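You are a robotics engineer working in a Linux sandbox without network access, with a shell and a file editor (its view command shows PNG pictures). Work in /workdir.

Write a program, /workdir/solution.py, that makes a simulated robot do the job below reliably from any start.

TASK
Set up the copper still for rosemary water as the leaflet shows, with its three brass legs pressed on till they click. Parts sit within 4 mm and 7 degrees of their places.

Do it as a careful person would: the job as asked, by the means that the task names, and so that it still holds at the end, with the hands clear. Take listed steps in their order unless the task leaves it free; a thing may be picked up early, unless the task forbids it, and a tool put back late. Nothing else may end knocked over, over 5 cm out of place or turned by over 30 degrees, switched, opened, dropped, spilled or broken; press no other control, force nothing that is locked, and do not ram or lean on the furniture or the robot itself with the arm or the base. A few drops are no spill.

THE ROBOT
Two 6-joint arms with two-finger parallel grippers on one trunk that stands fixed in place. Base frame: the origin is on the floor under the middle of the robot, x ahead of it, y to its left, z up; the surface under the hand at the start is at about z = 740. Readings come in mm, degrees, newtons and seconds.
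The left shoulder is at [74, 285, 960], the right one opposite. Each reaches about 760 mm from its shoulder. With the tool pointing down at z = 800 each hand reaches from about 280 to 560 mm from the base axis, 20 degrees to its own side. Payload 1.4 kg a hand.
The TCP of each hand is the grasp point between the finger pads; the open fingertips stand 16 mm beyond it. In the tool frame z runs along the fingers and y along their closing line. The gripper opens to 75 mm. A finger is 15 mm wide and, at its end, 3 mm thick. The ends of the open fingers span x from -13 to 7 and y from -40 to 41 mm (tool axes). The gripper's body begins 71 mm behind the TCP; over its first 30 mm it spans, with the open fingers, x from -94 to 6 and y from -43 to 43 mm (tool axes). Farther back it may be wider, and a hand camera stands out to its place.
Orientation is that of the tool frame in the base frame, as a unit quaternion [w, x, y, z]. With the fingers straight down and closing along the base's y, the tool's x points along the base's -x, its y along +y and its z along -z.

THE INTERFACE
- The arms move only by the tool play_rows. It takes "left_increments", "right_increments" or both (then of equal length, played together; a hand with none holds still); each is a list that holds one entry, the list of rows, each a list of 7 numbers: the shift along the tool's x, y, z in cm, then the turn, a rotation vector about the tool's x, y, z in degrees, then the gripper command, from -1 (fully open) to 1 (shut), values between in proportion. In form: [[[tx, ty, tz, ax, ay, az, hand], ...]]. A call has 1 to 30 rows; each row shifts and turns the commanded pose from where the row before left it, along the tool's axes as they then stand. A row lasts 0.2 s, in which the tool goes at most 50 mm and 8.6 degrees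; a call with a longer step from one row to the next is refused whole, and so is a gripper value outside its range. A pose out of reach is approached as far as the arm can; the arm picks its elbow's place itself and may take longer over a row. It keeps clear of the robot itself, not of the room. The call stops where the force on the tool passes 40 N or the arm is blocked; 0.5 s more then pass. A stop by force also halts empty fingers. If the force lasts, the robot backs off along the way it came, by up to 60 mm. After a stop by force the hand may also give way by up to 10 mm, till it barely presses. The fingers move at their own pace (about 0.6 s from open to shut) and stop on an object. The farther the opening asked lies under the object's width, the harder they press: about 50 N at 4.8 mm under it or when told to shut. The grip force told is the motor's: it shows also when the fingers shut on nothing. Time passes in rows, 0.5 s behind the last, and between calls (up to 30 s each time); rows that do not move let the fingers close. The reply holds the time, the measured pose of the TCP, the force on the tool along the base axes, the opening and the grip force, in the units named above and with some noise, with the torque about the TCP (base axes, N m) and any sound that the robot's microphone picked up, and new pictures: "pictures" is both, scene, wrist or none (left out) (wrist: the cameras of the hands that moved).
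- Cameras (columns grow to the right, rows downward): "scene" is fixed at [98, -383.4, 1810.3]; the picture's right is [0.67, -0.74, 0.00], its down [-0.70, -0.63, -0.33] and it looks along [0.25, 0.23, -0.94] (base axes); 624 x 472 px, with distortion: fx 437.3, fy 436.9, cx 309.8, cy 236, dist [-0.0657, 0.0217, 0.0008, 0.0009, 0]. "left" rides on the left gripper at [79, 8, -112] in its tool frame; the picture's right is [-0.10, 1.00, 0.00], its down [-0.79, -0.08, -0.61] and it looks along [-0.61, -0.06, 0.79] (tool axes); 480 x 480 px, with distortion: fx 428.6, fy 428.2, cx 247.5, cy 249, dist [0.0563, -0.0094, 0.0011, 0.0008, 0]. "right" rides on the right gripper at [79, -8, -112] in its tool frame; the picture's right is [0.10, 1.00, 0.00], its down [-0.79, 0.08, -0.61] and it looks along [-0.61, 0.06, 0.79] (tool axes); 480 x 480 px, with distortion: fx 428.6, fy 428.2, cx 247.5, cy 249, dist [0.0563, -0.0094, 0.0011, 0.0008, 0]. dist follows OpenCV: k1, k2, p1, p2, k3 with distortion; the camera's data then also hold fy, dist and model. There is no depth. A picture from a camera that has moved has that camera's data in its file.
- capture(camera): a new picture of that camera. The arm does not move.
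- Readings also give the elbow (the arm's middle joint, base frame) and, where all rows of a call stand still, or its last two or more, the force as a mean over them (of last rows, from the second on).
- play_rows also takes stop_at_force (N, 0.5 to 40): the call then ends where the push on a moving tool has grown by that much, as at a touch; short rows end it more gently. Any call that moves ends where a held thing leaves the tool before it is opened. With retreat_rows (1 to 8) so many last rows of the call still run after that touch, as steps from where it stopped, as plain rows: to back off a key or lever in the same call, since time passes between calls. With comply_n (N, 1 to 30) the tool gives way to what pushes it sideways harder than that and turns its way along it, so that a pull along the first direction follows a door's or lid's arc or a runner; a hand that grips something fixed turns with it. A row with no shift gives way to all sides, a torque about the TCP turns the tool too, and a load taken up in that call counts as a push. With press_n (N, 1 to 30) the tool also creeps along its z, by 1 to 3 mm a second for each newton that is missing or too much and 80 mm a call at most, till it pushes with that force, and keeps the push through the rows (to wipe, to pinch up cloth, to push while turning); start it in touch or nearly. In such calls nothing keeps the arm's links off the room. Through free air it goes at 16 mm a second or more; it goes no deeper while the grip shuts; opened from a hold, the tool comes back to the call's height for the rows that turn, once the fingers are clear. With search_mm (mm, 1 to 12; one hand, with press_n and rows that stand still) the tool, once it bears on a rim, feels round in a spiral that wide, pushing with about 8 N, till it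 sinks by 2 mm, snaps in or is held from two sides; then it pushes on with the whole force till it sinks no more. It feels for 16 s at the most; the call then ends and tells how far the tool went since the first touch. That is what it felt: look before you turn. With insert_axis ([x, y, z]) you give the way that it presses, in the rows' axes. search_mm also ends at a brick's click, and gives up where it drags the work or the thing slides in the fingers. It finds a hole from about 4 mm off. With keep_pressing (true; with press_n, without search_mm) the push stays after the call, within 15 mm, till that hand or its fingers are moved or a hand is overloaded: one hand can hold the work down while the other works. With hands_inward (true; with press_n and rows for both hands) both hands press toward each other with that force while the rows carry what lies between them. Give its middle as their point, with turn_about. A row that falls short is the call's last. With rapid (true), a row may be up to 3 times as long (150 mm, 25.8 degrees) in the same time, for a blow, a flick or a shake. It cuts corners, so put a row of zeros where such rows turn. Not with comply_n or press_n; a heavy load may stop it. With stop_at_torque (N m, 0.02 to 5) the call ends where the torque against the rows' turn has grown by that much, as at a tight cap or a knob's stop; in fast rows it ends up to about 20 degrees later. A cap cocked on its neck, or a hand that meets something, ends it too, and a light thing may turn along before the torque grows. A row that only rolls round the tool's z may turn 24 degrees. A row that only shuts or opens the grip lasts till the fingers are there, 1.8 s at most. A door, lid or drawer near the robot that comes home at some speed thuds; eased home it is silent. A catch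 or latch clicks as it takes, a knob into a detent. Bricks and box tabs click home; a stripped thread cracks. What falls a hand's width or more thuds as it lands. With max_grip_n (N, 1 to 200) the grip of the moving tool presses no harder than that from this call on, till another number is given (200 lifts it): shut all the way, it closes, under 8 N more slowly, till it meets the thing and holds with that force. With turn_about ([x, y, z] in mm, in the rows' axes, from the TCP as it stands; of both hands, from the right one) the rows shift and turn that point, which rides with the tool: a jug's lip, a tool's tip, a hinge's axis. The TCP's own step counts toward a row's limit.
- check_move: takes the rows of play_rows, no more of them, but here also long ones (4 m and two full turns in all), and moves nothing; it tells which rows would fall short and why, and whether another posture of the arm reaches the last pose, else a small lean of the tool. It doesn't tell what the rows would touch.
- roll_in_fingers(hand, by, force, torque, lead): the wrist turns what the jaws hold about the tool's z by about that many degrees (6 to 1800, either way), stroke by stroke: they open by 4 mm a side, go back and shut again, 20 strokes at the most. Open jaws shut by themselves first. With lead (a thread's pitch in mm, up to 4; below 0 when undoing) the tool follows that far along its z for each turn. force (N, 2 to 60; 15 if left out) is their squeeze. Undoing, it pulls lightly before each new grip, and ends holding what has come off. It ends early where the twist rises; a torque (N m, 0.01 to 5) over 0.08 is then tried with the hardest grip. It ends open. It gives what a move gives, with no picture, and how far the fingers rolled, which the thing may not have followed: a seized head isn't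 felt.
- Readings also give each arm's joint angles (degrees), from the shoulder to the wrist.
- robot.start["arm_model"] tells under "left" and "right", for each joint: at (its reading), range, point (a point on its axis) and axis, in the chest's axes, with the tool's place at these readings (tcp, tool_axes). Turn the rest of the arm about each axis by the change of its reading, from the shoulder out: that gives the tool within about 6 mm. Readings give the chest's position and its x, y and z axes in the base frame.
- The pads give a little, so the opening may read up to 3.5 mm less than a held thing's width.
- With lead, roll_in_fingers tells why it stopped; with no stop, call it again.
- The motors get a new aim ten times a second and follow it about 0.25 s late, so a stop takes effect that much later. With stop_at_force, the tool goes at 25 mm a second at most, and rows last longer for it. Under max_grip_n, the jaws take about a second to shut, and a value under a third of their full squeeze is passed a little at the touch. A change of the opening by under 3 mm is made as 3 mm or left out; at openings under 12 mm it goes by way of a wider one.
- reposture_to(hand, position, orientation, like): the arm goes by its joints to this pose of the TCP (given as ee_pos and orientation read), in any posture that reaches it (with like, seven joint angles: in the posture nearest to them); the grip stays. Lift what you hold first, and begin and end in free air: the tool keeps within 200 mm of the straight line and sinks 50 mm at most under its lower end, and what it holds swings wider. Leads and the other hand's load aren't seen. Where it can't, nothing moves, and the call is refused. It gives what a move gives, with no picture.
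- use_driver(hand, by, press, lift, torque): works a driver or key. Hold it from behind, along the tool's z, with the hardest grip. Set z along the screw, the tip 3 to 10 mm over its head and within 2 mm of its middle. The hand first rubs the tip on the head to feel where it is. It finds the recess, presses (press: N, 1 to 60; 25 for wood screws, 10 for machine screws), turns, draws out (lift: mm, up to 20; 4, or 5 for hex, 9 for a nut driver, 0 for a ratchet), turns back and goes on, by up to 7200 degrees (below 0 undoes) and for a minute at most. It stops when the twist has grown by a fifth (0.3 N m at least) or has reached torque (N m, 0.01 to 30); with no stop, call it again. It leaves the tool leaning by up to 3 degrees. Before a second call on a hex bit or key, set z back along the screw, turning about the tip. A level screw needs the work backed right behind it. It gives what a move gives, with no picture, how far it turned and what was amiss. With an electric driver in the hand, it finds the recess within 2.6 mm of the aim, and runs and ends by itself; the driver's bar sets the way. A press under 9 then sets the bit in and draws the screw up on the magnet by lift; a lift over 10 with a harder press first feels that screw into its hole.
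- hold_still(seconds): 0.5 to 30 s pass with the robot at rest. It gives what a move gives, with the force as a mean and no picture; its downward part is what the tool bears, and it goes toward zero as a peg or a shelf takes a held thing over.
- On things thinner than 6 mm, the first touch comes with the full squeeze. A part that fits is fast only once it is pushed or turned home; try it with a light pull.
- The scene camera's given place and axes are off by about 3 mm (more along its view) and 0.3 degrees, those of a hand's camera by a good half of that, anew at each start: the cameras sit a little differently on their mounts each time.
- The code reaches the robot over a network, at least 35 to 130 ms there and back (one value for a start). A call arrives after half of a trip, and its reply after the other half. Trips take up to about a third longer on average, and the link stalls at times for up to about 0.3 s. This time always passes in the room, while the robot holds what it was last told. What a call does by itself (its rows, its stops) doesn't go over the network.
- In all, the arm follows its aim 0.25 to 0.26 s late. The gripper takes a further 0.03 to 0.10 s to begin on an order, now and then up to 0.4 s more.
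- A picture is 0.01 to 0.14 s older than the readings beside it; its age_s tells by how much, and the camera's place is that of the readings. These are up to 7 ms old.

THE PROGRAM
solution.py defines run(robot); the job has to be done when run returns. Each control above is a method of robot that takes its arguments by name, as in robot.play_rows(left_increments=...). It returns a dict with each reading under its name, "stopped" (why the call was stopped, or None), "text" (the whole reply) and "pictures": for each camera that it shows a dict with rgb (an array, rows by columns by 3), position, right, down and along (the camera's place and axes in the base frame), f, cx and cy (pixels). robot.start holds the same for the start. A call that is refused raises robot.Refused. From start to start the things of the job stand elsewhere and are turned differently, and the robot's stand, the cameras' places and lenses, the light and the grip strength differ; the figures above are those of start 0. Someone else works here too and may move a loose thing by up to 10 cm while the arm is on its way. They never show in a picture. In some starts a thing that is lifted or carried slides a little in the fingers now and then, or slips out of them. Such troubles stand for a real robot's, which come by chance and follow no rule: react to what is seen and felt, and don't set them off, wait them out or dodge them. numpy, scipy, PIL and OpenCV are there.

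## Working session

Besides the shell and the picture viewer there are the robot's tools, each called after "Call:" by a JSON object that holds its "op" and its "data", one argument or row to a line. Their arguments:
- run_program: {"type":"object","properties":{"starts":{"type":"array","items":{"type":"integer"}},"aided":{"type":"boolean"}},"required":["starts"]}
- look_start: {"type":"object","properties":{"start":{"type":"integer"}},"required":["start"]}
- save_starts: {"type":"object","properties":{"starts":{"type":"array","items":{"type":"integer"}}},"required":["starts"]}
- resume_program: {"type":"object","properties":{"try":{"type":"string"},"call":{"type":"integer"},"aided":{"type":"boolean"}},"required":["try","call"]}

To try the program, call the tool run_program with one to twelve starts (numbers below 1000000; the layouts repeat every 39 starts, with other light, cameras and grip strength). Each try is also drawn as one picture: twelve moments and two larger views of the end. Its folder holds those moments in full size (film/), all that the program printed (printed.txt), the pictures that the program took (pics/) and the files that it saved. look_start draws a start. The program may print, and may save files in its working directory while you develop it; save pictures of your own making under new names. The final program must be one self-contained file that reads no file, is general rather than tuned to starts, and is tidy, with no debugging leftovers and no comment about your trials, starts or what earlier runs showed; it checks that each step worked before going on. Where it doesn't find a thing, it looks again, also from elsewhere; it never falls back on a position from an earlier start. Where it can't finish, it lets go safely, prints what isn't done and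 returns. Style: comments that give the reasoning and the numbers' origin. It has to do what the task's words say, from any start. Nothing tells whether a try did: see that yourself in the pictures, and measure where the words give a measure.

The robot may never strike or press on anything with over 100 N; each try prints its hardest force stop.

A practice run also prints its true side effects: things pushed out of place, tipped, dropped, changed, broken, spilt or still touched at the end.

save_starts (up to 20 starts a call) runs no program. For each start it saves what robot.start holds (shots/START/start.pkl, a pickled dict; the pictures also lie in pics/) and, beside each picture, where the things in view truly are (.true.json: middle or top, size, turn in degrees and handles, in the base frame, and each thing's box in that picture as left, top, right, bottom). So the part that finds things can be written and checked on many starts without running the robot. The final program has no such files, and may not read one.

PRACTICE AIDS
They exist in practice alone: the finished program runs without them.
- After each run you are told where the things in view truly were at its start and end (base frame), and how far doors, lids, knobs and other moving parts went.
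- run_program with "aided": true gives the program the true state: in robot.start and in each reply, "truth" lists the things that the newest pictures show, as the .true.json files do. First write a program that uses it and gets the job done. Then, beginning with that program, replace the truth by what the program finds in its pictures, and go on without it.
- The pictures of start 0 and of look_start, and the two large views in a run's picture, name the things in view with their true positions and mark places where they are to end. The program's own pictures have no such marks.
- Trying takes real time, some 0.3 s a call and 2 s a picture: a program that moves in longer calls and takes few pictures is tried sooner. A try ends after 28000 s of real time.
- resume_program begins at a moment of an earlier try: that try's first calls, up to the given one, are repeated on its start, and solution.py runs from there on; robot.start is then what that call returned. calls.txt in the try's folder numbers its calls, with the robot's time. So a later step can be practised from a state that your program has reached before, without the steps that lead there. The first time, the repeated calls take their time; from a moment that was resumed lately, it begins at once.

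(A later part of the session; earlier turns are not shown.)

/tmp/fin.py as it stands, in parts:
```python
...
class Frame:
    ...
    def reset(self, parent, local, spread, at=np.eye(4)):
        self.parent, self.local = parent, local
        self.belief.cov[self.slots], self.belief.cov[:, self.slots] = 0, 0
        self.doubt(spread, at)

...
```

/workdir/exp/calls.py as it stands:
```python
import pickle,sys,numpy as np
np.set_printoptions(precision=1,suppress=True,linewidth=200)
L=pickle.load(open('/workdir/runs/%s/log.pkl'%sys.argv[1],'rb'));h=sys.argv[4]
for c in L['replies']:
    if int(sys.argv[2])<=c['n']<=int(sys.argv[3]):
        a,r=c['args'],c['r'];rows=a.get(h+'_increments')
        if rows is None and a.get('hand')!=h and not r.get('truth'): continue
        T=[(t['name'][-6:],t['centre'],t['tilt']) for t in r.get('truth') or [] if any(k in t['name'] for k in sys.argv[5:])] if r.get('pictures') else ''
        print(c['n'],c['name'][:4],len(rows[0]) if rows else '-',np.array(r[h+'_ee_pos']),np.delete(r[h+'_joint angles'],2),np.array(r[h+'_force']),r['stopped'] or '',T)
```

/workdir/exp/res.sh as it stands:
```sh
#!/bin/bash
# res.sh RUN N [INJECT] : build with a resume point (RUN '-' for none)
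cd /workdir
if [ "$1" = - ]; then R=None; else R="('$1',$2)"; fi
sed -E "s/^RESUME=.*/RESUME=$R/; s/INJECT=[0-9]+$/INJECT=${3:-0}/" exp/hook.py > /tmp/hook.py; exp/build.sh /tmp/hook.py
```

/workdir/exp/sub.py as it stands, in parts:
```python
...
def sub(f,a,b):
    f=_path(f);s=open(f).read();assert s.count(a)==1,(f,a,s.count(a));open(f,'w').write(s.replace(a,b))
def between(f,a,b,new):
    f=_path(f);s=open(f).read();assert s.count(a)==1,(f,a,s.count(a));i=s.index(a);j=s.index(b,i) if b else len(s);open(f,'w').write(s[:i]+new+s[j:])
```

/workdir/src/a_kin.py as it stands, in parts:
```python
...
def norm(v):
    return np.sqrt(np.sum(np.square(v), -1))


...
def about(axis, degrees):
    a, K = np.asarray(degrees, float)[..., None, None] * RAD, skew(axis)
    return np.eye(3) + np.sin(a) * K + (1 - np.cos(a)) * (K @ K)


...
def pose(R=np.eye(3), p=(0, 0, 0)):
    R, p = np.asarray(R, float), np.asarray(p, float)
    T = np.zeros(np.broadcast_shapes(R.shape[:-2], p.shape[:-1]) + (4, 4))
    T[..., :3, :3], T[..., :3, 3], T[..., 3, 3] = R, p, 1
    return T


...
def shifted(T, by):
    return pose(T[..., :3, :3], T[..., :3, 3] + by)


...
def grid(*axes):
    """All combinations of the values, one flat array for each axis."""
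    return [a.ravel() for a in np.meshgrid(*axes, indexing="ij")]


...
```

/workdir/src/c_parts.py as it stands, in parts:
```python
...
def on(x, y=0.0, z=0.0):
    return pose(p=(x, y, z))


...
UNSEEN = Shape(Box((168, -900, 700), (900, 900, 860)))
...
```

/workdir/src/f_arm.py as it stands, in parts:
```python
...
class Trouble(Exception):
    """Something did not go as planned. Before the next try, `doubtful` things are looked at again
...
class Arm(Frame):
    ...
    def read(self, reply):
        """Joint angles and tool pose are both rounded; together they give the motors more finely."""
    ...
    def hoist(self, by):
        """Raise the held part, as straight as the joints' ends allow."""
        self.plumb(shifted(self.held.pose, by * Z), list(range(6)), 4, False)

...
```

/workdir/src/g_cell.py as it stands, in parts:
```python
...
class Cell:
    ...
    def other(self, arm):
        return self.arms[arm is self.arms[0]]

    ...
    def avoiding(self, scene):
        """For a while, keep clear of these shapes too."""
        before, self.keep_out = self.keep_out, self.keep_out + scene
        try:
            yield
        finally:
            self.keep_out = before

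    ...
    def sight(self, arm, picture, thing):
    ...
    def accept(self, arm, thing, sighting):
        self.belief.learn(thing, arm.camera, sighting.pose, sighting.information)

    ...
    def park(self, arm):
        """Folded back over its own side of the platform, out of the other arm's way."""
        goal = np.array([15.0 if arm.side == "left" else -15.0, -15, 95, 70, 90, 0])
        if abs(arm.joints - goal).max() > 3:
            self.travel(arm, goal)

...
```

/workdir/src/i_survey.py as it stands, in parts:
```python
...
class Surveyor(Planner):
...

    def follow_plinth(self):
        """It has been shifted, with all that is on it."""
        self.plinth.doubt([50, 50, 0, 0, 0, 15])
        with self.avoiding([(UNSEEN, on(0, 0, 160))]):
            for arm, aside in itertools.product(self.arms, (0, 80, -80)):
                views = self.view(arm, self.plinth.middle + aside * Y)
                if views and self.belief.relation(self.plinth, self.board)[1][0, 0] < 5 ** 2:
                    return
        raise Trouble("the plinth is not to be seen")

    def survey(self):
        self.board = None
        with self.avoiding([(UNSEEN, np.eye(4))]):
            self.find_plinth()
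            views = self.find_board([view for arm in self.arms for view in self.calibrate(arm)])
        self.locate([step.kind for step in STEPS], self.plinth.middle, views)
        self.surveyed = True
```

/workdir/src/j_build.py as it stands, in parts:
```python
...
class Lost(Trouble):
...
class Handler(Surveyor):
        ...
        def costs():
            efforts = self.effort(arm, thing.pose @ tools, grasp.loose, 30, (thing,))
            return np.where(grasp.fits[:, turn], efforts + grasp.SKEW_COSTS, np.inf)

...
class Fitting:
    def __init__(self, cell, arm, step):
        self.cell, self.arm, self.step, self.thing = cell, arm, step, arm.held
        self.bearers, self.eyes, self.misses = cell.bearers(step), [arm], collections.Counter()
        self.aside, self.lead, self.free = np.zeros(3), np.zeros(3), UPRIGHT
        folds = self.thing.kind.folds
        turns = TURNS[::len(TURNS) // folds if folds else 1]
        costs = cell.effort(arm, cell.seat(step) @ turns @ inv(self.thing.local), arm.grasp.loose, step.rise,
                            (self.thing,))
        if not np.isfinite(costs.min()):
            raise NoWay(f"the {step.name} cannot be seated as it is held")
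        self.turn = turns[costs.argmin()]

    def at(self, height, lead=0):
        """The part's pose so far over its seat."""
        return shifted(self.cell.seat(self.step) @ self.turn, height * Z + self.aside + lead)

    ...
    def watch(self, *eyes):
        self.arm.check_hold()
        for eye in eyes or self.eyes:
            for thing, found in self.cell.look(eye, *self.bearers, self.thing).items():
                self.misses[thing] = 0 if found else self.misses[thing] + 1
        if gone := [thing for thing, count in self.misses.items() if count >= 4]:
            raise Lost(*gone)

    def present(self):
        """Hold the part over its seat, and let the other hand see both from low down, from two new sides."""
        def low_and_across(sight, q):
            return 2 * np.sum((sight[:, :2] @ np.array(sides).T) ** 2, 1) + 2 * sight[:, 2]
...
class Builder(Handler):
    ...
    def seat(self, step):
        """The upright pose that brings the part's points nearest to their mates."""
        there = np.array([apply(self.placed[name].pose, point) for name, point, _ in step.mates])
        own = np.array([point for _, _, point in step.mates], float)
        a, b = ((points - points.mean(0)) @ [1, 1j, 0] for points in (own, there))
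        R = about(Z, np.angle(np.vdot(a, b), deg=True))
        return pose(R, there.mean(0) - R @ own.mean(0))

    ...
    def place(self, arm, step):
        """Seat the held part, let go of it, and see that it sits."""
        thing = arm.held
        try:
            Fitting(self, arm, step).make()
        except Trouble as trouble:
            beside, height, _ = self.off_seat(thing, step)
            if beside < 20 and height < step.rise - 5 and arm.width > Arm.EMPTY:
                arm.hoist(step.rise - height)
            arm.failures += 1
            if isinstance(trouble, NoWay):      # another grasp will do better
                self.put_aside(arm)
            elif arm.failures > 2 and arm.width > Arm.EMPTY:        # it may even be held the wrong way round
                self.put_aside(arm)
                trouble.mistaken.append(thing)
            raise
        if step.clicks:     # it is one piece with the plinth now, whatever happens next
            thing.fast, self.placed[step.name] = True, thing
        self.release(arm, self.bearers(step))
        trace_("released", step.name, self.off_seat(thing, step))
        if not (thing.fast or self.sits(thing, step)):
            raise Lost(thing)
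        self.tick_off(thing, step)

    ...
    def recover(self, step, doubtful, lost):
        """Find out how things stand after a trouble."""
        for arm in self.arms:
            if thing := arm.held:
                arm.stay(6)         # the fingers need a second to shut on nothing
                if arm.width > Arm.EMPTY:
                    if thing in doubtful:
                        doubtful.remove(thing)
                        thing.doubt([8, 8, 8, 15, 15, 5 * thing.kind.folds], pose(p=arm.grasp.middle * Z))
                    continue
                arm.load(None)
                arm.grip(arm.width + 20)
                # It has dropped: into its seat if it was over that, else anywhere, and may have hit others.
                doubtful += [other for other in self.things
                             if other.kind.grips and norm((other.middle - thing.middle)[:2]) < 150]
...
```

```bash
cd /workdir && cat src/f_arm.py; cat exp/hook.py; cat exp/lg.sh
```

```text
# ----------------------------------------------------------------------------------------------
# One arm: where it truly is, and how to get it somewhere in spite of its soft, sticky joints.
# ----------------------------------------------------------------------------------------------
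UPRIGHT = [1, 2, 3]     # the joints that move in the arm's upright plane
LINKS = [Shape(rod(-r * Z, (length + r) * Z, r, OTHER)) for length, r in ((264, 48), (252, 50), (74, 42), (58, 38))]


class Trouble(Exception):
    """Something did not go as planned. Before the next try, `doubtful` things are looked at again
    and `mistaken` ones are searched for anew."""

    def __init__(self, text, doubtful=(), mistaken=()):
        super().__init__(text)
        self.doubtful, self.mistaken = list(doubtful), list(mistaken)


class Arm(Frame):
    """The frame is the tool's true pose. "Joints" are true angles, "motors" are as they are read."""
    # A joint's true angle is its reading plus five terms; their usual sizes and spreads:
    ERRORS = np.array([[0, 0, 0, 0, 0, 0],                      # a fixed offset
                       [0, 0.05, 0.1, 0.4, 0.7, 0.5],           # sag for each N m of weight
                       [0.17, 0.03, 0, 0.02, 0.06, 0.04],       # play, trailing the last motion
                       [0, 0, 0, 0, 0, 0],                      # play, leaning with the weight
                       [0, 0, 0, 0, 0, 0]])                     # the rest, which drifts as it moves
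    SPREADS = np.array([[0.6, 1, 1, 3, 2, 2.5], [0.001, 0.06, 0.1, 0.4, 0.6, 0.6], [0.07, 0.04, 0.04, 0.05, 0.07, 0.07],
                        [0.001, 0.001, 0.001, 0.1, 0.1, 0.1], [0.05, 0.04, 0.04, 0.08, 0.08, 0.08]])
    DRAG = np.array([0.25, 0.8, 0.6, 0.55, 0.55, 0.45])         # degrees that a sliding joint trails its aim
    # How much the middle and the width of each dead band change from one posture to another.
    LAG_DRIFT = np.array([[0.03, 0.15, 0.15, 0.15, 0.07, 0.04], [0.03, 0.08, 0.08, 0.06, 0.04, 0.03]]).T
    SPRINGS = np.array([80, 80, 80, 10, 10, 10])                # N m a radian by which a joint is off its aim
    OPEN, EMPTY = 75, 2.5       # mm between the pads; the thinnest thing that is held measures 5

    def __init__(self, robot, belief, side):
        self.robot, self.side, self.opening = robot, side, self.OPEN
        self.held, self.grasp, self.clicks, self.failures = None, None, 0, 0
        super().__init__(belief, Frame(belief, None, SHOULDER[side], [4, 4, 4, 0.4, 1.2, 0.1]), None,
                         self.SPREADS.ravel())
        # The hand is off by degrees and yet only by millimetres: with each degree at joint 4 the
        # whole arm lies 4.7 mm farther ahead.
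        tie = np.eye(len(belief.cov))
        tie[self.parent.slots[0], self.slots[3]] = 4.7
        belief.cov = tie @ belief.cov @ tie.T
        self.errors, self.play, self.motors = self.ERRORS.copy(), np.zeros(6), None
        self.lag, self.lag_cov = np.c_[np.zeros(6), self.DRAG], np.tile(np.diag([0.2, 0.2]) ** 2, (6, 1, 1))
        self.read(robot.start)
        data = robot.start["pictures"].get(side) or robot.capture(camera=side)["pictures"][side]
        axes = Rotation.from_matrix(np.array([data["right"], data["down"], data["along"]]).T).as_matrix()
        mount = inv(SHOULDER[side] @ forward(self.motors)[0]) @ pose(axes, data["position"])
        self.camera, self.lens = Frame(belief, self, mount, [1.5, 1.5, 1.5, 0.2, 0.2, 0.2]), Lens(data)
        self.restate(self.motors)

    def terms(self, q, play):
        torque, ones = gravity_torques(q), np.ones_like(q)
        return np.stack([ones, torque, -play * ones, np.tanh(torque / 0.05), ones], -2)

    def absorb(self, step):
        self.errors += step.reshape(5, 6)
        self.joints = self.motors + np.sum(self.now * self.errors, 0)
        self.local = forward(self.joints)[0]

    def jacobian(self):
        J = self.parent.jacobian()
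        J[:, self.slots] += np.tile(adjoint(self.parent.pose) @ twists(self.joints), 5) * self.now.ravel()
        return J

    def read(self, reply):
        """Joint angles and tool pose are both rounded; together they give the motors more finely."""
        self.reply, get = reply, lambda name: np.array(reply[f"{self.side}_{name}"], float)
        q = np.delete(get("joint angles"), 2)
        q = q * [-1, 1, 1, 1, -1, -1] + [0, 0, 0, 0, 180, 0] if self.side == "left" else q
        T = inv(SHOULDER[self.side]) @ pose(Rotation.from_quat(np.roll(get("orientation"), -1)).as_matrix(),
                                            get("ee_pos"))
        J = adjoint(inv(T)) @ twists(q)
        q = q + np.linalg.solve(J.T @ J + 2 * np.eye(6), J.T @ gap(forward(q)[0], T))
        moved = q - (q if self.motors is None else self.motors)
        self.motors, self.width = q, float(get("gripper_width"))
        self.clicks += any(sound in str(reply.get("heard")) for sound in ("snap", "click"))
        self.play = np.clip(self.play + moved / np.maximum(self.errors[2], 0.05), -1, 1)
        self.now = self.terms(q, self.play)
        kept, drift = np.exp(-norm(moved) / 25), self.slots[24:]
        self.belief.cov[drift] *= kept
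        self.belief.cov[:, drift] *= kept
        self.belief.cov[drift, drift] += (1 - kept ** 2) * self.SPREADS[4] ** 2
        self.absorb(np.r_[np.zeros(24), (kept - 1) * self.errors[4]])

    def solve(self, T):
        return inverse(inv(self.parent.pose) @ T)

    def tool_at(self, q):
        return self.parent.pose @ forward(q)[0]

    def slack(self, q):
        """Degrees left to the nearest joint's end."""
        q = q - (self.joints - self.motors)
        return np.nan_to_num(np.minimum(q - LOW, HIGH - q).min(-1), nan=-99)

    def restate(self, motors):
        """Tell the robot its aim outright. Rows are only steps from the aim, which is unknown at first
        and after a stop, and creeps away from the sum of the rows over long moves."""
        self.aim = forward(motors)[0]
        T = SHOULDER[self.side] @ self.aim
        with contextlib.suppress(self.robot.Refused):
            self.read(self.robot.reposture_to(
                hand=self.side, position=T[:3, 3].tolist(), like=list(self.reply[f"{self.side}_joint angles"]),
                orientation=np.roll(Rotation.from_matrix(T[:3, :3]).as_quat(), 1).tolist()))

    def send(self, aims, **options):
        """Play a row for each aim of the motors (more, where a step would be too long)."""
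        steps = []
        for T in forward(np.clip(aims, LOW + 0.3, HIGH - 0.3))[0]:
            whole = gap(self.aim, T)
            parts = int(max(norm(whole[:3]) / 48, norm(whole[3:]) / 8.3)) + 1
            between = stepped(self.aim, whole * np.linspace(0, 1, parts + 1)[:, None])
            steps.extend(gap(between[:-1], between[1:]))
            self.aim = T
        rows = np.c_[np.array(steps) * [0.1, 0.1, 0.1, 1, 1, 1], np.full(len(steps), 1 - 2 * self.opening / self.OPEN)]
        for first in range(0, len(rows), 30):
            options[f"{self.side}_increments"] = [rows[first:first + 30].tolist()]
            try:
                self.read(self.robot.play_rows(**options))
                why = self.reply["stopped"] or "out of reach" in self.reply["text"] and "out of reach"
            except self.robot.Refused as refusal:
                why = repr(refusal)
            if why:
                self.restate(self.motors)
                raise Trouble(f"the {self.side} arm stopped: {why}")

    def follow(self, path, free=True, **options):
        """Lead the joints along a path, a row for each entry.

        Each aim lies ahead of its joint by the lag that friction needs; a joint that is to stay gets
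        an aim in the middle of its dead band. Moves through free air teach the lag."""
        steps = np.diff(path, axis=0, prepend=self.joints[None])
        moving, start = abs(steps).sum(0) > 0.06, self.motors
        sense = np.sign(steps + 1e-3 * steps.sum(0)) * moving
        aims = path - np.sum(self.terms(path, sense) * self.errors, -2)
        aims = np.where(moving, aims, start) + self.lag[:, 0] + sense * self.lag[:, 1]
        self.send(aims, **options)
        # A joint that slid, whether meant to or not, is now at that side of its dead band; but after
        # a brisk last step it may have overshot.
        moved = self.motors - start
        sense = np.where(moving, sense[-1], np.sign(moved))
        h, slid = np.c_[np.ones(6), sense], (sense * moved > np.where(moving, 0.25, 0.12)) & free
        self.lag_cov += self.LAG_DRIFT[:, None] ** 2 * np.eye(2) * min(1, 0.05 + norm(moved) / 30)
        k = (self.lag_cov @ h[..., None])[..., 0]
        gain = k / (np.sum(k * h, 1) + 0.15 ** 2 + (0.25 * steps[-1]) ** 2)[:, None] * slid[:, None]
        self.lag += gain * np.clip(aims[-1] - self.motors - np.sum(h * self.lag, 1), -0.7, 0.7)[:, None]
        self.lag[:, 1] = np.clip(self.lag[:, 1], 0.5 * self.DRAG, 2 * self.DRAG)
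        self.lag_cov -= gain[:, :, None] * k[:, None, :]

    def swing_to(self, q, speed):
        """Straight in joint space at up to `speed` mm a row, easing in and out."""
        T = forward(np.linspace(self.joints, q, 9))[0]
        steps = norm(gap(T[:-1], T[1:]).reshape(8, 2, 3)).max(0) * 8
        rows = max(1.5 * steps[0] / speed, steps[1] / 5, min(abs(q - self.joints).max() / 2, 24))
        t = np.linspace(0, 1, 5 + int(rows))[1:, None]
        self.follow(self.joints + (q - self.joints) * (0.1 * t + 0.9 * t * t * (3 - 2 * t)))

    def line(self, T, speed):
        whole = gap(self.pose, T)
        shares = np.linspace(0, 1, 3 + int(max(norm(whole[:3]) / speed, norm(whole[3:]) / 4)))[1:, None]
        path = self.solve(stepped(self.pose, whole * shares))
        if self.slack(path).min() < 0:
            raise Trouble(f"the {self.side} arm does not reach")
        return path

    def glide(self, T, speed=6, free=True):
        """Take the tool straight to T."""
        self.follow(self.line(T, speed), free)

    # ---- setting a held part down to half a millimetre ----
    # Straight down, only joints 2 to 4 turn. The others are set beforehand and then stay stuck.
    def fit(self, q, T, free):
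        """Joints that bring the held part nearest to T by turning only the `free` ones, and by how much they miss."""
        kind, q = self.held.kind, q.copy()
        # A degree of tilt harms a fit like 0.4 mm; a turn counts by how far it shifts pins and holes.
        weights = np.array([1, 1, 1, 0.4, 0.4, 0.8 * RAD * kind.shape.radius * (kind.folds > 1)])
        for _ in range(3):
            now = self.tool_at(q) @ self.held.local
            J = (adjoint(inv(now) @ self.parent.pose) @ twists(q))[:, free] * weights[:, None]
            miss = gap(now, T) * weights
            room = (np.array([LOW + 2, HIGH - 2]) - q + self.joints - self.motors)[:, free]
            change = lsq_linear(np.r_[J, 0.07 * np.eye(len(free))], np.r_[miss, np.zeros(len(free))], room, "bvls").x
            q[free] += change
        return q, norm(miss - J @ change)

    def plumb(self, T, free, speed=3, learn=True):
        whole = T[:3, 3] - self.held.pose[:3, 3]
        path = [self.joints]
        for share in np.linspace(1, 0, 3 + int(norm(whole) / speed))[1:]:
            path.append(self.fit(path[-1], shifted(T, -share * whole[2] * Z - share ** 3 * whole * [1, 1, 0]), free)[0])
        self.follow(np.array(path[1:]), learn)

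    def hoist(self, by):
        """Raise the held part, as straight as the joints' ends allow."""
        self.plumb(shifted(self.held.pose, by * Z), list(range(6)), 4, False)

    def trim(self, T):
        """Set joints 1, 5 and 6 for bringing the part to T.

        A joint breaks loose with a jerk, so it cannot make a small step: it takes a run-up instead.
        Where it stops is partly chance, so as few joints as will do are turned, until it is right."""
        scatter = {0: 0.5, 4: 0.35, 5: 0.1}        # mm at the part
        sets = [list(some) for count in (1, 2, 3) for some in itertools.combinations(scatter, count)]
        lead = np.zeros(6)
        for attempt in range(7):
            if self.fit(self.joints, T, UPRIGHT)[1] < 0.4 + 0.05 * attempt:
                return
            fits = [self.fit(self.joints, T, some + UPRIGHT) for some in sets]
            # Long turns bring new errors, and may lead toward a joint's end.
            costs = [norm([miss, *(scatter[j] for j in some)]) + np.polyval([0.005, 0.04, 0], norm(q - self.joints))
                     for some, (q, miss) in zip(sets, fits)]
            some, q = sets[np.argmin(costs)], fits[np.argmin(costs)][0]
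            goal, run_up = self.joints.copy(), np.zeros(6)
            goal[some], run_up[some] = q[some] + lead[some], np.array([0.9, 0, 0, 0, 1.5, 2.5])[some]
            if np.any((goal - self.joints)[some] < run_up[some]):
                self.follow(np.linspace(self.joints, goal - run_up, 4)[1:])
            start = np.where(run_up > 0, np.minimum(self.joints, goal - 0.3), self.joints)
            self.follow(np.linspace(start, np.where(run_up > 0, goal, start), 5)[1:])
            lead[some] += 0.6 * (q - self.joints)[some]

    def push(self, force):
        """Press with the held part and let up again, in one call: an arm that ends a call this far
        from its aim is taken for blocked. Each joint's aim leads by as much as its spring needs for
        its share of the force, so that the push is straight; a lower aim for the tool would push askew."""
        lever = adjoint(pose(p=-self.held.pose[:3, 3]) @ self.parent.pose) @ twists(self.joints)
        shares = np.r_[np.linspace(0.15, 1, 9), np.linspace(1, 0, 5)]
        torques = shares[:, None] * (force @ lever[:3]) / RAD / 1000
        self.send(self.motors + torques / self.SPRINGS / RAD + self.lag[:, 0] + np.tanh(torques / 0.1) * self.lag[:, 1])

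    def load(self, thing, grasp=None):
        """A new weight in the hand shifts the lags, which have to be learnt again."""
        self.held, self.grasp, self.clicks, self.failures = thing, grasp, 0, 0
        self.lag_cov[UPRIGHT] += np.diag([0.4, 0.1]) ** 2

    def check_hold(self):
        """The part is still there, but may have slid a little."""
        if self.width < self.EMPTY:
            raise Trouble(f"the {self.held.kind.name} slipped out")
        self.held.doubt([0.5, 0.5, 0.8, 1, 1, 0.3 * self.held.kind.folds], pose(p=self.grasp.middle * Z))

    def stay(self, rows, **options):
        self.send(inverse(self.aim)[None].repeat(rows, 0), **options)

    def grip(self, opening, force=200):
        """A stop halts the fingers, so they are told again; the width that is read shows how it went."""
        self.opening = opening
        for _ in range(2):
            with contextlib.suppress(Trouble):
                return self.stay(2, max_grip_n=force)

    def picture(self):
        """A row that stands still lets the arm settle, and gives the readings with the picture."""
        self.stay(1, pictures="wrist")
        return Picture(self.reply["pictures"][self.side], self.camera.local, round(self.width))

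    def body(self, q=None):
        """The arm as (shape, pose) pairs, for the other one to keep clear of and not to look through."""
        tool, points, axes = forward(self.joints if q is None else q)
        ways = [*np.diff(points[1:5], axis=0), -axes[4]]
        return [(hand_shape(round(self.width)), self.parent.pose @ tool)] + [
            (link, self.parent.pose @ pose(swing(Z, way), point)) for link, way, point in zip(LINKS, ways, points[1:])]


# ---------------- development hooks (not part of the final program) ----------------
import pickle, time, traceback
np.set_printoptions(precision=2,suppress=True,linewidth=200)
CAP=2500;TCAP=14;TROUBLES=[]
LOGF=open('log.txt','w');SNAPS=[];REPLIES=[]
class Wrap:
    def __init__(s,robot):
        s._r=robot;s.start=robot.start;s.Refused=robot.Refused;s.n=0;s.last=robot.start;s.truth=[];s.note(robot.start);Wrap.me=s
    def note(s,r):
        for t in r.get('truth') or []:
            s.truth=[u for u in s.truth if not(u['name']==t['name'] and (norm(np.subtract(u['centre'],t['centre']))<20 or t['name'] not in('red seal','brass leg')))]+[t]
    def __getattr__(s,name):
        f=getattr(s._r,name)
        def g(**k):
            s.n+=1
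            if s.n>CAP or len(TROUBLES)>TCAP: raise RuntimeError('dev cap')
            r=f(**k);s.last=r;s.note(r)
            REPLIES.append(dict(n=s.n,name=name,args=k,r={a:(b if a!='pictures' else {c:{x:y for x,y in d.items() if x!='rgb'} for c,d in b.items()}) for a,b in r.items()}))
            return r
        return g
def log(*a):
    w=getattr(Wrap,'me',None)
    print('[%d %.0f]'%(w.n,w.last.get('t',0)) if w else '',*a,file=LOGF,flush=True)
_pic=Arm.picture
def _picture(self):
    p=_pic(self);C=CELL[0]
    SNAPS.append(dict(n=Wrap.me.n,side=self.side,width=self.width,mount=self.camera.local.copy(),cam=self.camera.pose.copy(),tool=self.pose.copy(),
        things=[(t.kind.name,t.pose.copy()) for t in C.things],arms=[(a.pose.copy(),a.width,a.joints.copy(),a.parent.pose.copy()) for a in C.arms],sights=[],tag=TAG[0],truth=Wrap.me.last.get('truth')))
    return p
Arm.picture=_picture;CELL=[None];TAG=['']
_init=Cell.__init__
def _cinit(self,*a): CELL[0]=self;_init(self,*a)
Cell.__init__=_cinit
_sight=Cell.sight
def _csight(self,arm,picture,thing,*a,**k):
    cov=self.belief.relation(thing,arm.camera)[1]
    S=_sight(self,arm,picture,thing,*a,**k)
    if S.visible and SNAPS:
        SNAPS[-1]['sights'].append(dict(i=self.things.index(thing) if thing in self.things else -1,name=thing.kind.name,guess=S.guess,pose=S.pose,cov=cov,q=S.quality,uv=picture.project(apply(S.pose,S.outline.local)).astype(np.float32),found=getattr(S,'found',np.zeros(len(S.outline))).astype(np.float16)))
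        log('  see',arm.side[0],thing.kind.name,'q %.2f e %.2f n %d chi %.0f'%(S.quality,getattr(S,'edge',0),len(S.outline),getattr(S,'surprise',0)),S.step.round(1))
    return S
Cell.sight=_csight
_accept=Cell.accept
def _caccept(self,arm,thing,S):
    _accept(self,arm,thing,S)
    if SNAPS and SNAPS[-1]['sights']: SNAPS[-1]['sights'][-1]['taken']=True
    if SNAPS: SNAPS[-1]['cam']=arm.camera.pose.copy();SNAPS[-1]['things']=[(t.kind.name,t.pose.copy()) for t in self.things]
Cell.accept=_caccept
def dump(): pickle.dump(dict(snaps=SNAPS,replies=REPLIES,truth=Wrap.me.truth),open('log.pkl','wb'))
NAMES={'still plinth':'plinth','copper boiler':'boiler','red seal':'seal','copper column':'column','herb basket':'herb basket','copper dome':'dome','blue bottle':'bottle','drip cone':'drip cone','cooler cradle':'cradle','copper cooler':'cooler','copper coil':'coil','arched pipe':'pipe','dial thermometer':'thermometer','brass leg':'leg','still kit board':'board'}
KINDS={k.name:k for k in list(globals().values()) if isinstance(k,Kind)}

def trace_(*a):
    log(*[np.array(x,float) if isinstance(x,tuple) else round(float(x),2) if isinstance(x,(float,np.floating)) else x for x in a])
    if a[0] in('plan',): TAG[0]=a[1]
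    if a[0] in('TROUBLE',): TROUBLES.append(1);print('  at',Wrap.me.n);isinstance(a[1],Trouble) or log(traceback.format_exc())
def report(C,what):
    T=Wrap.me.truth;out=[]
    for t in C.things:
        c=apply(t.pose,t.shape.centre*([0,0,1] if t.kind is CRADLE else 1));u=[u for u in T if NAMES.get(u['name'])==t.kind.name]
        if u:
            u=min(u,key=lambda u:norm(c-u['centre']));out.append('%s %s T%.0f/%.0f'%(t.kind.name[:5],(c-u['centre']).round(1),angle(t.pose[:3,2],Z),u.get('tilt',0)))
        else: out.append('%s at %s T%.0f'%(t.kind.name[:5],c.round(),angle(t.pose[:3,2],Z)))
    log(what,'cpu %.0f rss %d'%(time.process_time(),__import__('resource').getrusage(0).ru_maxrss//1024),len(C.things),'; '.join(out))
_survey=Surveyor.survey
def _s(self): TAG[0]='survey';_survey(self);report(self,'SURVEY')
Surveyor.survey=_s
RESUME=None
class Pk(pickle.Pickler):
    def persistent_id(s,o):
        if isinstance(o,Wrap): return 'robot'
        if isinstance(o,Kind): return 'K'+o.name
        if isinstance(o,Shape): return 'S'+next(k.name for k in KINDS.values() if k.shape is o)
        if isinstance(o,type) and globals().get(o.__name__) is o: return 'C'+o.__name__
class Un(pickle.Unpickler):
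    def persistent_load(s,i): return Wrap.me if i=='robot' else KINDS[i[1:]] if i[0]=='K' else KINDS[i[1:]].shape if i[0]=='S' else globals()[i[1:]]
_perform=Builder.perform
def _p(self,step,*a):
    if not any(x.held for x in self.arms):
        keep=[x.reply for x in self.arms]
        for x in self.arms: x.reply={k:v for k,v in x.reply.items() if k!='pictures'}
        Pk(open('state_%d.pkl'%Wrap.me.n,'wb')).dump(self)
        for x,k in zip(self.arms,keep): x.reply=k
    return _perform(self,step,*a)
Builder.perform=_p
DROPS=[]
_travel=Cell.travel
def _t(self,arm,goal):
    if arm.held and arm.held.kind.name in DROPS:
        DROPS.remove(arm.held.kind.name);q=self.route(arm,goal)[0]
        arm.swing_to(arm.joints+(q-arm.joints)*RNG[0].uniform(0.2,0.7),32)
        log('INJECT',arm.held.kind.name,arm.held.middle);print('drop',arm.held.kind.name,arm.held.middle.round())
        arm.grip(min(75,arm.width+12));arm.send(inverse(arm.aim)[None].repeat(3,0));arm.grip(0,20)
        raise Trouble('injected')
    return _travel(self,arm,goal)
Cell.travel=_t;RNG=[None];INJECT=4
def run(robot):
    RNG[0]=np.random.default_rng(0 if RESUME else int(np.asarray(robot.start['pictures']['scene']['rgb'],np.int64).sum()))
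    DROPS.extend(RNG[0].permutation(['leg','leg','leg','seal','pipe','pipe','drip cone','drip cone','herb basket','thermometer','thermometer','coil','coil','cooler','cradle','boiler','dome','bottle','column'])[:INJECT])
    robot=Wrap(robot)
    if RESUME:
        C=CELL[0]=Un(open('/workdir/runs/%s/state_%d.pkl'%RESUME,'rb')).load();robot.n=RESUME[1]
    else: C=Builder(robot)
    try: C.build();C.finish();print('undone:',[s.name for s in C.undone()])
    except Exception as e:
        log(traceback.format_exc());print('FAILED',TAG[0],repr(e))
    finally: report(C,'END');dump()
MOVE=None
_place=Builder.place
def _pl(self,arm,step):
    global MOVE,CAP
    if MOVE:
        self.plinth.local=shifted(self.plinth.local@pose(about(Z,MOVE[2])),np.r_[MOVE[:2],0]);log('MOVED plinth belief',MOVE);MOVE=None;CAP=Wrap.me.n+170
    return _place(self,arm,step)
Builder.place=_pl
#!/bin/bash
# run from to [regex to keep] 
awk -F'[][ ]' -v a=$2 -v b=$3 '$2>=a && $2<=b' /workdir/runs/$1/log.txt | grep -E "${4:-.}" | sed -E 's/^\[([0-9]+) [0-9]+\]/\1/; s/ +/ /g; s/\[ /[/g; s/ \]/]/g' | cut -c1-${5:-170}
```

```bash
cd /workdir && exp/lg.sh 041_start214 212 300 . 150 | head -120
```

```text
212 plan boiler 6.41 left 10 50 0 False [499.39 187.6 781.24]
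217 see l plinth q 0.71 e 0.77 n 128 chi 1 [-0.1 0.6 -0.2 0.1 0. 0.]
217 see l boiler q 0.67 e 0.71 n 306 chi 1 [-0.9 1.6 1.4 -0.1 -0. 0.1]
217 see l dome q 0.69 e 0.72 n 27 chi 1 [0.7 0.9 0.4 -0.8 -1.1 0.]
221 see l boiler q 0.69 e 0.72 n 308 chi 4 [1. 0.5 -0.6 0.2 -0.3 0.]
224 see l boiler q 0.62 e 0.66 n 317 chi 1 [-0.6 0.3 0. 0.1 0.1 0.]
224 reach [0.75 -0.93 0.61]
227 see l boiler q 0.65 e 0.69 n 309 chi 0 [-0.6 0.4 0.4 0.2 0.2 -0.]
227 MOVED plinth belief (45, -70, 8)
231 see l boiler q 0.76 e 0.78 n 305 chi 0 [-0.2 -0.1 0.1 -0.1 0.1 0.1]
235 see l boiler q 0.68 e 0.71 n 304 chi 0 [0.5 -0.4 -0.3 0.1 -0.1 0.]
235 TROUBLE the boiler cannot be seated as it is held
235 plan boiler 9.29 right 50 50 5 False [281.21 306.06 784.01]
241 see r boiler q 0.80 e 0.82 n 303 chi 3 [1.9 0.7 -0.7 0. -0.1 -0.]
241 see r herb basket q 0.72 e 0.80 n 29 chi 1 [0.1 -1. -0.4 -1.5 1.8 -0.]
245 see r boiler q 0.82 e 0.83 n 314 chi 1 [0.3 0.4 -0.2 -0. 0.1 0.4]
248 see r boiler q 0.82 e 0.83 n 314 chi 1 [0.1 -0.5 -0.7 -0.1 0. -0.]
248 reach [1.49 -0.14 -1.53]
251 see r boiler q 0.80 e 0.82 n 314 chi 0 [0. 0. 0.1 -0. -0. -0.]
251 reach [0.1 0.36 -0.63]
254 see r boiler q 0.81 e 0.83 n 298 chi 0 [-0.2 0.4 0.3 0.3 -0.2 -0.1]
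259 see r boiler q 0.83 e 0.84 n 297 chi 0 [0. 0.1 -0. 0.1 -0.1 -0.]
263 see l plinth q 0.12 e 0.19 n 354 chi 1 [0.1 -0.7 -0.9 -0.1 0.1 -0.]
263 see l plinth q 0.11 e 0.17 n 379 chi 3 [-9.8 -3.9 -0.2 -0. -0. 0.9]
263 see l boiler q 0.77 e 0.78 n 241 chi 0 [0.5 -0.2 0.6 -0.2 -0.5 0.]
267 see l plinth q 0.11 e 0.17 n 337 chi 2 [0.2 1.2 1. 0.2 -0.1 0.]
267 see l plinth q 0.12 e 0.19 n 357 chi 3 [5.4 -0.5 -1.6 -0.2 0.1 0.2]
267 see l boiler q 0.75 e 0.76 n 242 chi 0 [0.2 -0.2 -0.3 -0.2 -0.2 0.]
273 see r plinth q 0.06 e 0.13 n 27 chi 0 [-0.1 0.2 0.2 0. 0. 0.]
273 see r boiler q 0.80 e 0.81 n 298 chi 1 [-0.6 0.5 0.1 0.4 0.6 -0.1]
274 see l plinth q 0.11 e 0.16 n 236 chi 1 [-0.2 -0.1 -0.5 -0. 0.1 0.]
274 see l plinth q 0.12 e 0.18 n 241 chi 2 [3.5 -3.3 -1.1 -0.1 0.1 -1.6]
274 see l boiler q 0.78 e 0.78 n 240 chi 4 [0.6 0.7 1. -0. -0.1 0.]
274 hover boiler [-0.91 -1.3 -0.7] -1.46 1.19 [2.89 11.26 0.81] [1, 2, 3]
280 see r plinth q 0.07 e 0.14 n 25 chi 0 [0.1 0.4 0.4 0.1 0. -0.]
280 see r boiler q 0.80 e 0.81 n 299 chi 0 [-0.1 -0.2 0. -0. 0. -0.1]
281 see l plinth q 0.09 e 0.14 n 236 chi 0 [0.1 -0.1 -0.4 -0. 0. 0.]
281 see l plinth q 0.11 e 0.17 n 247 chi 3 [2.4 -5.1 -1.1 -0.1 0.1 -0.5]
281 see l boiler q 0.74 e 0.75 n 247 chi 1 [0.1 0.6 0.1 0.1 -0.1 -0.]
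282 TROUBLE the plinth is not where it was
288 see l plinth q 0.06 e 0.10 n 504 chi 0 [0.2 -0. 0.3 0. -0. -0.1]
288 see l plinth q 0.07 e 0.12 n 512 chi 7 [6.9 -12.3 -1.1 -0.2 0.1 -0.8]
292 see l plinth q 0.13 e 0.18 n 502 chi 1 [-0.3 0. -0.5 -0.1 0.1 -0.]
292 see l plinth q 0.14 e 0.19 n 505 chi 2 [-5.2 6.1 -0.4 -0. 0. 1.7]
296 see l plinth q 0.05 e 0.09 n 520 chi 2 [0.8 -0.2 0.8 0. -0. -0.]
296 see l plinth q 0.07 e 0.12 n 509 chi 5 [9.1 1.3 -0.4 0. 0.1 4.5]
300 see r plinth q 0.03 e 0.14 n 211 chi 7 [58.9 106.5 0.1 0. 0. -13.4]
300 see r plinth q 0.07 e 0.20 n 87 chi 4 [84.1 33.2 -0. -0. -0. -12.7]
300 see r boiler q 0.77 e 0.78 n 298 chi 0 [-0.1 -0.2 0.1 0. 0. -0.]
```

```bash
cd /workdir && exp/lg.sh 041_start214 300 400 . 130 | head -90; python exp/calls.py 041_start214 296 345 right | cut -c1-170
```

```text
300 see r plinth q 0.03 e 0.14 n 211 chi 7 [58.9 106.5 0.1 0. 0. -13.4]
300 see r plinth q 0.07 e 0.20 n 87 chi 4 [84.1 33.2 -0. -0. -0. -12.7]
300 see r boiler q 0.77 e 0.78 n 298 chi 0 [-0.1 -0.2 0.1 0. 0. -0.]
306 see l plinth q 0.31 e 0.41 n 485 chi 5 [-76.1 -23.1 0.5 0. 0.1 1.5]
306 see l plinth q 0.31 e 0.41 n 484 chi 5 [-76. -23. 0.6 0. 0.1 1.5]
306 see l boiler q 0.76 e 0.77 n 260 chi 9 [0.2 -2.4 -3.4 -0.4 0. -0.1]
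310 see l plinth q 0.35 e 0.42 n 468 chi 6 [-76. -26.8 1.7 0.2 -0. -2.]
310 see l plinth q 0.35 e 0.43 n 437 chi 7 [-77.4 -11.5 2.3 0.2 -0.2 11.1]
310 see l boiler q 0.71 e 0.72 n 265 chi 5 [-0.3 -1.4 -2. -0.6 -0. -0.]
319 TROUBLE the right arm stopped: out of reach
324 TROUBLE the right arm stopped: out of reach
329 TROUBLE the right arm stopped: out of reach
334 TROUBLE the right arm stopped: out of reach
339 TROUBLE the right arm stopped: out of reach
344 TROUBLE the right arm stopped: out of reach
349 TROUBLE the right arm stopped: out of reach
354 TROUBLE the right arm stopped: out of reach
359 TROUBLE the right arm stopped: out of reach
364 TROUBLE the right arm stopped: out of reach
369 TROUBLE the right arm stopped: out of reach
374 TROUBLE the right arm stopped: out of reach
379 TROUBLE the right arm stopped: out of reach
380 Traceback (most recent call last):
380 END cpu 109 rss 173 18 plint [4.6 6.4 -0.3] T0/0; board at [404. -33. 754.] T0; drip [-2.1 5.2 2.7] T1/0; leg [-1.2 5.1 0.2] T
296 play - [ 317.9 -370.  1094.7] [-15.1 -16.1  94.6  68.9  90.5   1.4] [ 0.7 -0.1 -2.9]  []
297 play 28 [487.8 -58.4 887.8] [ 30.7  21.4 114.7  -8.   94.5   3.5] [ 3.5 -2.3  2. ]  
299 play 12 [487.4 -64.2 867.8] [ 30.4  23.6 116.1 -10.4  95.4   3.6] [ 0.  -1.3  1.2]  
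300 play 1 [487.3 -64.2 867.8] [ 30.4  23.6 116.1 -10.4  95.4   3.7] [-0.5 -1.3  0.9]  []
301 play - [487.3 -64.2 867.7] [ 30.4  23.6 116.1 -10.4  95.4   3.7] [ 0.2 -1.6  1.3]  
302 play - [486.2 -64.3 864.9] [ 30.4  23.9 116.2 -10.4  95.3   3.7] [ 0.4  0.  -1. ]  
303 play - [485.2 -64.1 864. ] [ 30.5  24.  116.3 -10.4  95.2   3.7] [ 0.1  0.6 -0.5]  
304 play - [484.9 -64.1 863.7] [ 30.5  24.  116.3 -10.4  95.2   3.7] [ 0.5 -0.8 -0.1]  
305 repo - [484.8 -64.1 863.6] [ 30.5  24.  116.3 -10.4  95.2   3.7] [ 0.1 -0.6 -0.5]  
306 play - [484.7 -64.1 863.5] [ 30.5  24.  116.3 -10.4  95.2   3.7] [ 0.9 -0.8 -0.6]  []
307 play - [484.7 -63.9 863.4] [ 30.5  24.  116.3 -10.4  95.2   3.7] [-0.4 -0.3 -0.5]  
308 play - [484.4 -63.9 863. ] [ 30.5  24.  116.3 -10.4  95.2   3.7] [-0.6 -0.8 -0.8]  
309 repo - [484.3 -63.9 862.9] [ 30.6  24.  116.4 -10.4  95.2   3.7] [-0.2  0.1 -1. ]  
310 play - [484.2 -63.9 862.6] [ 30.6  24.  116.4 -10.4  95.2   3.7] [-0.5  0.1 -0.4]  []
311 play 23 [488.7 -61.3 867.5] [ 30.6  24.2 114.9  -9.4  95.3   3.8] [-0.5 -1.5 -4.3]  
312 play 3 [446.9   1.2 867.2] [ 38.3  24.2 115.   -9.4  92.    3.6] [ 4.3 -6.5 -2.4]  
313 play 4 [446.7  -1.7 866. ] [ 39.2  24.2 115.   -8.9  95.4   3. ] [ 5.  -6.  -3.1]  
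314 play 4 [444.2  -5.  862.5] [ 40.4  24.4 115.1  -8.   99.7   4.8] [  4.8 -10.9  -2.7]  
315 play 3 [441.1  -3.  860.6] [ 40.5  24.4 115.3  -7.9  98.8   4.8] [ 8.3 -9.1 -3. ]  
316 play 4 [437.4  -4.9 857.7] [ 40.9  24.5 115.2  -6.8 100.1   6.3] [  8.3 -10.5  -2.6]  
317 play 4 [434.5 -11.5 855.6] [ 42.4  24.5 115.4  -5.4 106.4  10.3] [ 10.5 -11.6  -4.3]  
318 play 3 [432.5 -10.4 854.4] [ 42.5  24.5 115.5  -5.4 105.9  10.4] [ 12.7 -12.7  -4.1]  
320 play 6 [432.6 -10.4 854.1] [ 42.5  24.5 115.5  -5.4 105.9  10.4] [  9.3 -13.4  -2.7]  
321 play 9 [432.5 -10.3 854.1] [ 42.5  24.5 115.5  -5.4 105.9  10.4] [  9.4 -12.6  -3.2]  
323 play 11 [432.3 -10.1 854.1] [ 42.5  24.6 115.5  -5.4 105.9  10.4] [  9.7 -13.9  -3.7]  
325 play 6 [432.3  -9.9 854. ] [ 42.5  24.6 115.5  -5.4 105.9  10.4] [  9.4 -13.6  -2.9]  
326 play 11 [432.2  -9.9 854. ] [ 42.5  24.6 115.5  -5.4 105.9  10.4] [ 10.2 -14.2  -3.3]  
328 play 19 [431.8  -9.4 853.9] [ 42.6  24.6 115.5  -5.4 105.9  10.4] [ 10.5 -12.5  -3.4]  
330 play 6 [431.8  -9.3 853.9] [ 42.6  24.6 115.5  -5.4 105.9  10.4] [ 10.4 -12.6  -2.4]  
331 play 14 [431.8  -9.2 853.9] [ 42.6  24.6 115.5  -5.4 105.9  10.4] [  8.9 -14.   -3.8]  
333 play 15 [431.5  -8.8 853.8] [ 42.7  24.6 115.5  -5.4 105.9  10.4] [  9.8 -13.4  -2.9]  
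335 play 6 [431.5  -8.7 853.8] [ 42.7  24.6 115.4  -5.4 105.9  10.4] [  9.9 -13.2  -3.2]  
336 play 11 [431.4  -8.7 853.8] [ 42.7  24.6 115.4  -5.4 105.9  10.4] [  8.9 -13.8  -3.1]  
338 play 2 [431.2  -8.1 853.7] [ 42.8  24.6 115.4  -5.4 105.9  10.4] [  9.7 -12.7  -3.5]  
340 play 6 [431.1  -8.  853.7] [ 42.8  24.7 115.4  -5.3 105.9  10.4] [  9.8 -13.6  -2.5]  
341 play 9 [431.1  -8.  853.7] [ 42.8  24.7 115.4  -5.3 105.9  10.4] [  9.  -13.6  -2.8]  
343 play 2 [431.   -7.5 854. ] [ 42.8  24.7 115.3  -5.3 105.9  10.4] [  9.6 -12.9  -3. ]  
345 play 6 [431.   -7.5 854. ] [ 42.9  24.7 115.3  -5.3 105.9  10.4] [  9.2 -11.6  -3.4]  
```

```bash
cd /workdir && cat exp/sub.py && cat > /tmp/e1.py <<'EOF'
exec(open('/workdir/exp/sub.py').read())
between('src/i_survey.py', '    def follow_plinth(self):', '    def survey(self):', '''    def follow_plinth(self):
        """It has been shifted, with all that is on it: fit it anew from places up to 10 cm round about."""
        def fit(T):
            plinth.reset(None, T, [20, 20, 0.3, 0.1, 0.1, 8])
            return self.sight(arm, view.picture, plinth)

        plinth, steps = self.plinth, np.arange(-100, 101, 40)
        for arm, aside in itertools.product([arm for arm in self.arms if not arm.held], (0, 80, -80)):
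            with self.avoiding([(UNSEEN, on(0, 0, 160))]):
                views = self.view(arm, plinth.middle + aside * Y)
            for view in views:
                before = plinth.local, self.belief.cov.copy()
                starts = shifted(plinth.pose[None].repeat(len(steps) ** 2, 0), np.stack(grid(steps, steps, [0]), 1))
                sighting = fit(max(starts, key=lambda T: fit(T).quality))
                if sighting.quality > 0.52:
                    return self.accept(arm, plinth, sighting)
                plinth.local, self.belief.cov = before
        raise Trouble("the plinth is not to be seen")

''')
sub('src/j_build.py', '''        self.turn = turns[costs.argmin()]

''', '''        self.turn, self.planned = turns[costs.argmin()], cell.seat(step)[:3, 3]

''')
sub('src/j_build.py', '''            raise Lost(*gone)

''', '''            raise Lost(*gone)
        if norm(self.at(0)[:3, 3] - self.planned) > 15:     # more than the margin that the hands were given
            raise Trouble(f"the seat of the {self.step.name} has shifted")

''')
sub('src/j_build.py', '''                arm.hoist(step.rise - height)
''', '''                with contextlib.suppress(Trouble):
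                    arm.hoist(step.rise - height)
''')
sub('src/j_build.py', '''        """Find out how things stand after a trouble."""
        for arm in self.arms:
''', '''        """Find out how things stand after a trouble."""
        for arm in self.arms:
            if self.other(arm).held:        # the hand that looked on may be in the way
                with contextlib.suppress(Trouble):
                    self.park(arm)
''')
EOF
python /tmp/e1.py; grep -n "def shifted" -A6 src/a_kin.py; grep -n "def grid" -A4 src/a_kin.py; sed -n '/def recover/,/def undone/p' src/j_build.py | head -20
```

```text
def _path(f): return '/workdir/'+f if '/' in f else '/workdir/src/%s.py'%f
def sub(f,a,b):
    f=_path(f);s=open(f).read();assert s.count(a)==1,(f,a,s.count(a));open(f,'w').write(s.replace(a,b))
def between(f,a,b,new):
    f=_path(f);s=open(f).read();assert s.count(a)==1,(f,a,s.count(a));i=s.index(a);j=s.index(b,i) if b else len(s);open(f,'w').write(s[:i]+new+s[j:])
84:def shifted(T, by):
85-    return pose(T[..., :3, :3], T[..., :3, 3] + by)
86-
87-
88-def stepped(T, step):
89-    return T @ pose(rot(step[..., 3:]), step[..., :3])
90-
113:def grid(*axes):
114-    """All combinations of the values, one flat array for each axis."""
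115-    return [a.ravel() for a in np.meshgrid(*axes, indexing="ij")]
116-
117-
    def recover(self, step, doubtful, lost):
        """Find out how things stand after a trouble."""
        for arm in self.arms:
            if self.other(arm).held:        # the hand that looked on may be in the way
                with contextlib.suppress(Trouble):
                    self.park(arm)
            if thing := arm.held:
                arm.stay(6)         # the fingers need a second to shut on nothing
                if arm.width > Arm.EMPTY:
                    if thing in doubtful:
                        doubtful.remove(thing)
                        thing.doubt([8, 8, 8, 15, 15, 5 * thing.kind.folds], pose(p=arm.grasp.middle * Z))
                    continue
                arm.load(None)
                arm.grip(arm.width + 20)
                # It has dropped: into its seat if it was over that, else anywhere, and may have hit others.
                doubtful += [other for other in self.things
                             if other.kind.grips and norm((other.middle - thing.middle)[:2]) < 150]
                if thing.kind is step.kind and self.off_seat(thing, step)[0] < 15:
                    thing.reset(None, self.seat(step), [3, 3, 2, 4, 4, thing.kind.folds])
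```

```bash
cd /workdir && grep -n "^def pose" -A8 src/a_kin.py && python - <<'EOF'
exec(open('/workdir/exp/sub.py').read())
sub('src/i_survey.py','shifted(plinth.pose[None].repeat(len(steps) ** 2, 0), np.stack(grid(steps, steps, [0]), 1))','shifted(plinth.pose, np.stack(grid(steps, steps, [0]), 1))')
EOF
exp/res.sh 039_start214 212 && sed -i 's/^MOVE=None/MOVE=(45,-70,8)/' solution.py && python /tmp/names.py solution.py | head
```

```text
67:def pose(R=np.eye(3), p=(0, 0, 0)):
68-    R, p = np.asarray(R, float), np.asarray(p, float)
69-    T = np.zeros(np.broadcast_shapes(R.shape[:-2], p.shape[:-1]) + (4, 4))
70-    T[..., :3, :3], T[..., :3, 3], T[..., 3, 3] = R, p, 1
71-    return T
72-
73-
74-def inv(T):
75-    R = np.swapaxes(T[..., :3, :3], -1, -2)
2594 solution.py
unused globals ['LEG', 'run']
never read {'persistent_id', '__getattr__', 'persistent_load', '__len__'}
unknown attrs {'reshape'}
```

Call:
{"op": "resume_program", "data": {
  "try": "039_start214",
  "call": 212
}}

```text
start 214: the program ran to its end; ended at 934 s after 185 calls; force stops 0; side effects: st boiler is still touched; picture: runs/042_start214/film.png
truly, at the start (base frame, mm): still plinth middle [443.0, -40.0, 764.0], turned -90.0 degrees; copper boiler middle [503.0, 182.0, 783.0], turned -90.0 degrees; red seal middle [388.0, 185.0, 753.0], turned -90.0 degrees; copper column middle [448.0, 389.0, 771.0], turned 15.0 degrees; herb basket middle [296.0, 192.0, 780.0], turned -90.0 degrees; red seal middle [560.0, 321.0, 753.0], turned -62.0 degrees; copper dome middle [449.0, 299.0, 779.0], turned 170.0 degrees; blue bottle middle [251.0, -263.0, 775.0], turned 4.0 degrees; drip cone middle [339.0, -410.0, 764.0], turned 149.0 degrees; cooler cradle middle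 [500.0, -272.0, 756.0], turned -90.0 degrees; copper cooler middle [533.0, -451.0, 776.0], turned 141.0 degrees; copper coil middle [398.0, -455.0, 787.0], turned 80.0 degrees; arched pipe middle [303.0, -40.0, 785.0], turned -90.0 degrees; dial thermometer middle [318.0, -467.0, 755.0], turned -123.0 degrees; brass leg middle [383.0, -230.0, 798.0], turned -90.0 degrees; brass leg middle [383.0, -276.0, 798.0], turned -90.0 degrees
truly, at the end (base frame, mm): still plinth middle [443.0, -40.0, 764.0], turned -90.0 degrees; copper boiler middle [484.0, -35.0, 844.0], turned -128.0 degrees; red seal middle [388.0, 185.0, 753.0], turned -90.0 degrees; copper column middle [448.0, 389.0, 771.0], turned 15.0 degrees; herb basket middle [296.0, 192.0, 780.0], turned -90.0 degrees; red seal middle [560.0, 321.0, 753.0], turned -62.0 degrees; copper dome middle [449.0, 299.0, 779.0], turned 170.0 degrees; blue bottle middle [251.0, -263.0, 775.0], turned 4.0 degrees; drip cone middle [339.0, -410.0, 764.0], turned 149.0 degrees; cooler cradle middle [500.0, -272.0, 756.0], turned -90.0 degrees; copper cooler middle [533.0, -451.0, 776.0], turned 141.0 degrees; copper coil middle [398.0, -455.0, 787.0], turned 80.0 degrees; arched pipe middle [303.0, -40.0, 785.0], turned -90.0 degrees; dial thermometer middle [318.0, -467.0, 755.0], turned -123.0 degrees; brass leg middle [383.0, -230.0, 798.0], turned -90.0 degrees; brass leg middle [383.0, -276.0, 798.0], turned -90.0 degrees
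boiler: the boiler cannot be seated as it is held
  at 235
boiler: the plinth is not where it was
  at 279
boiler: the plinth is not where it was
  at 324
boiler: the right arm stopped: out of reach
  at 391
FAILED boiler RuntimeError('dev cap')
```

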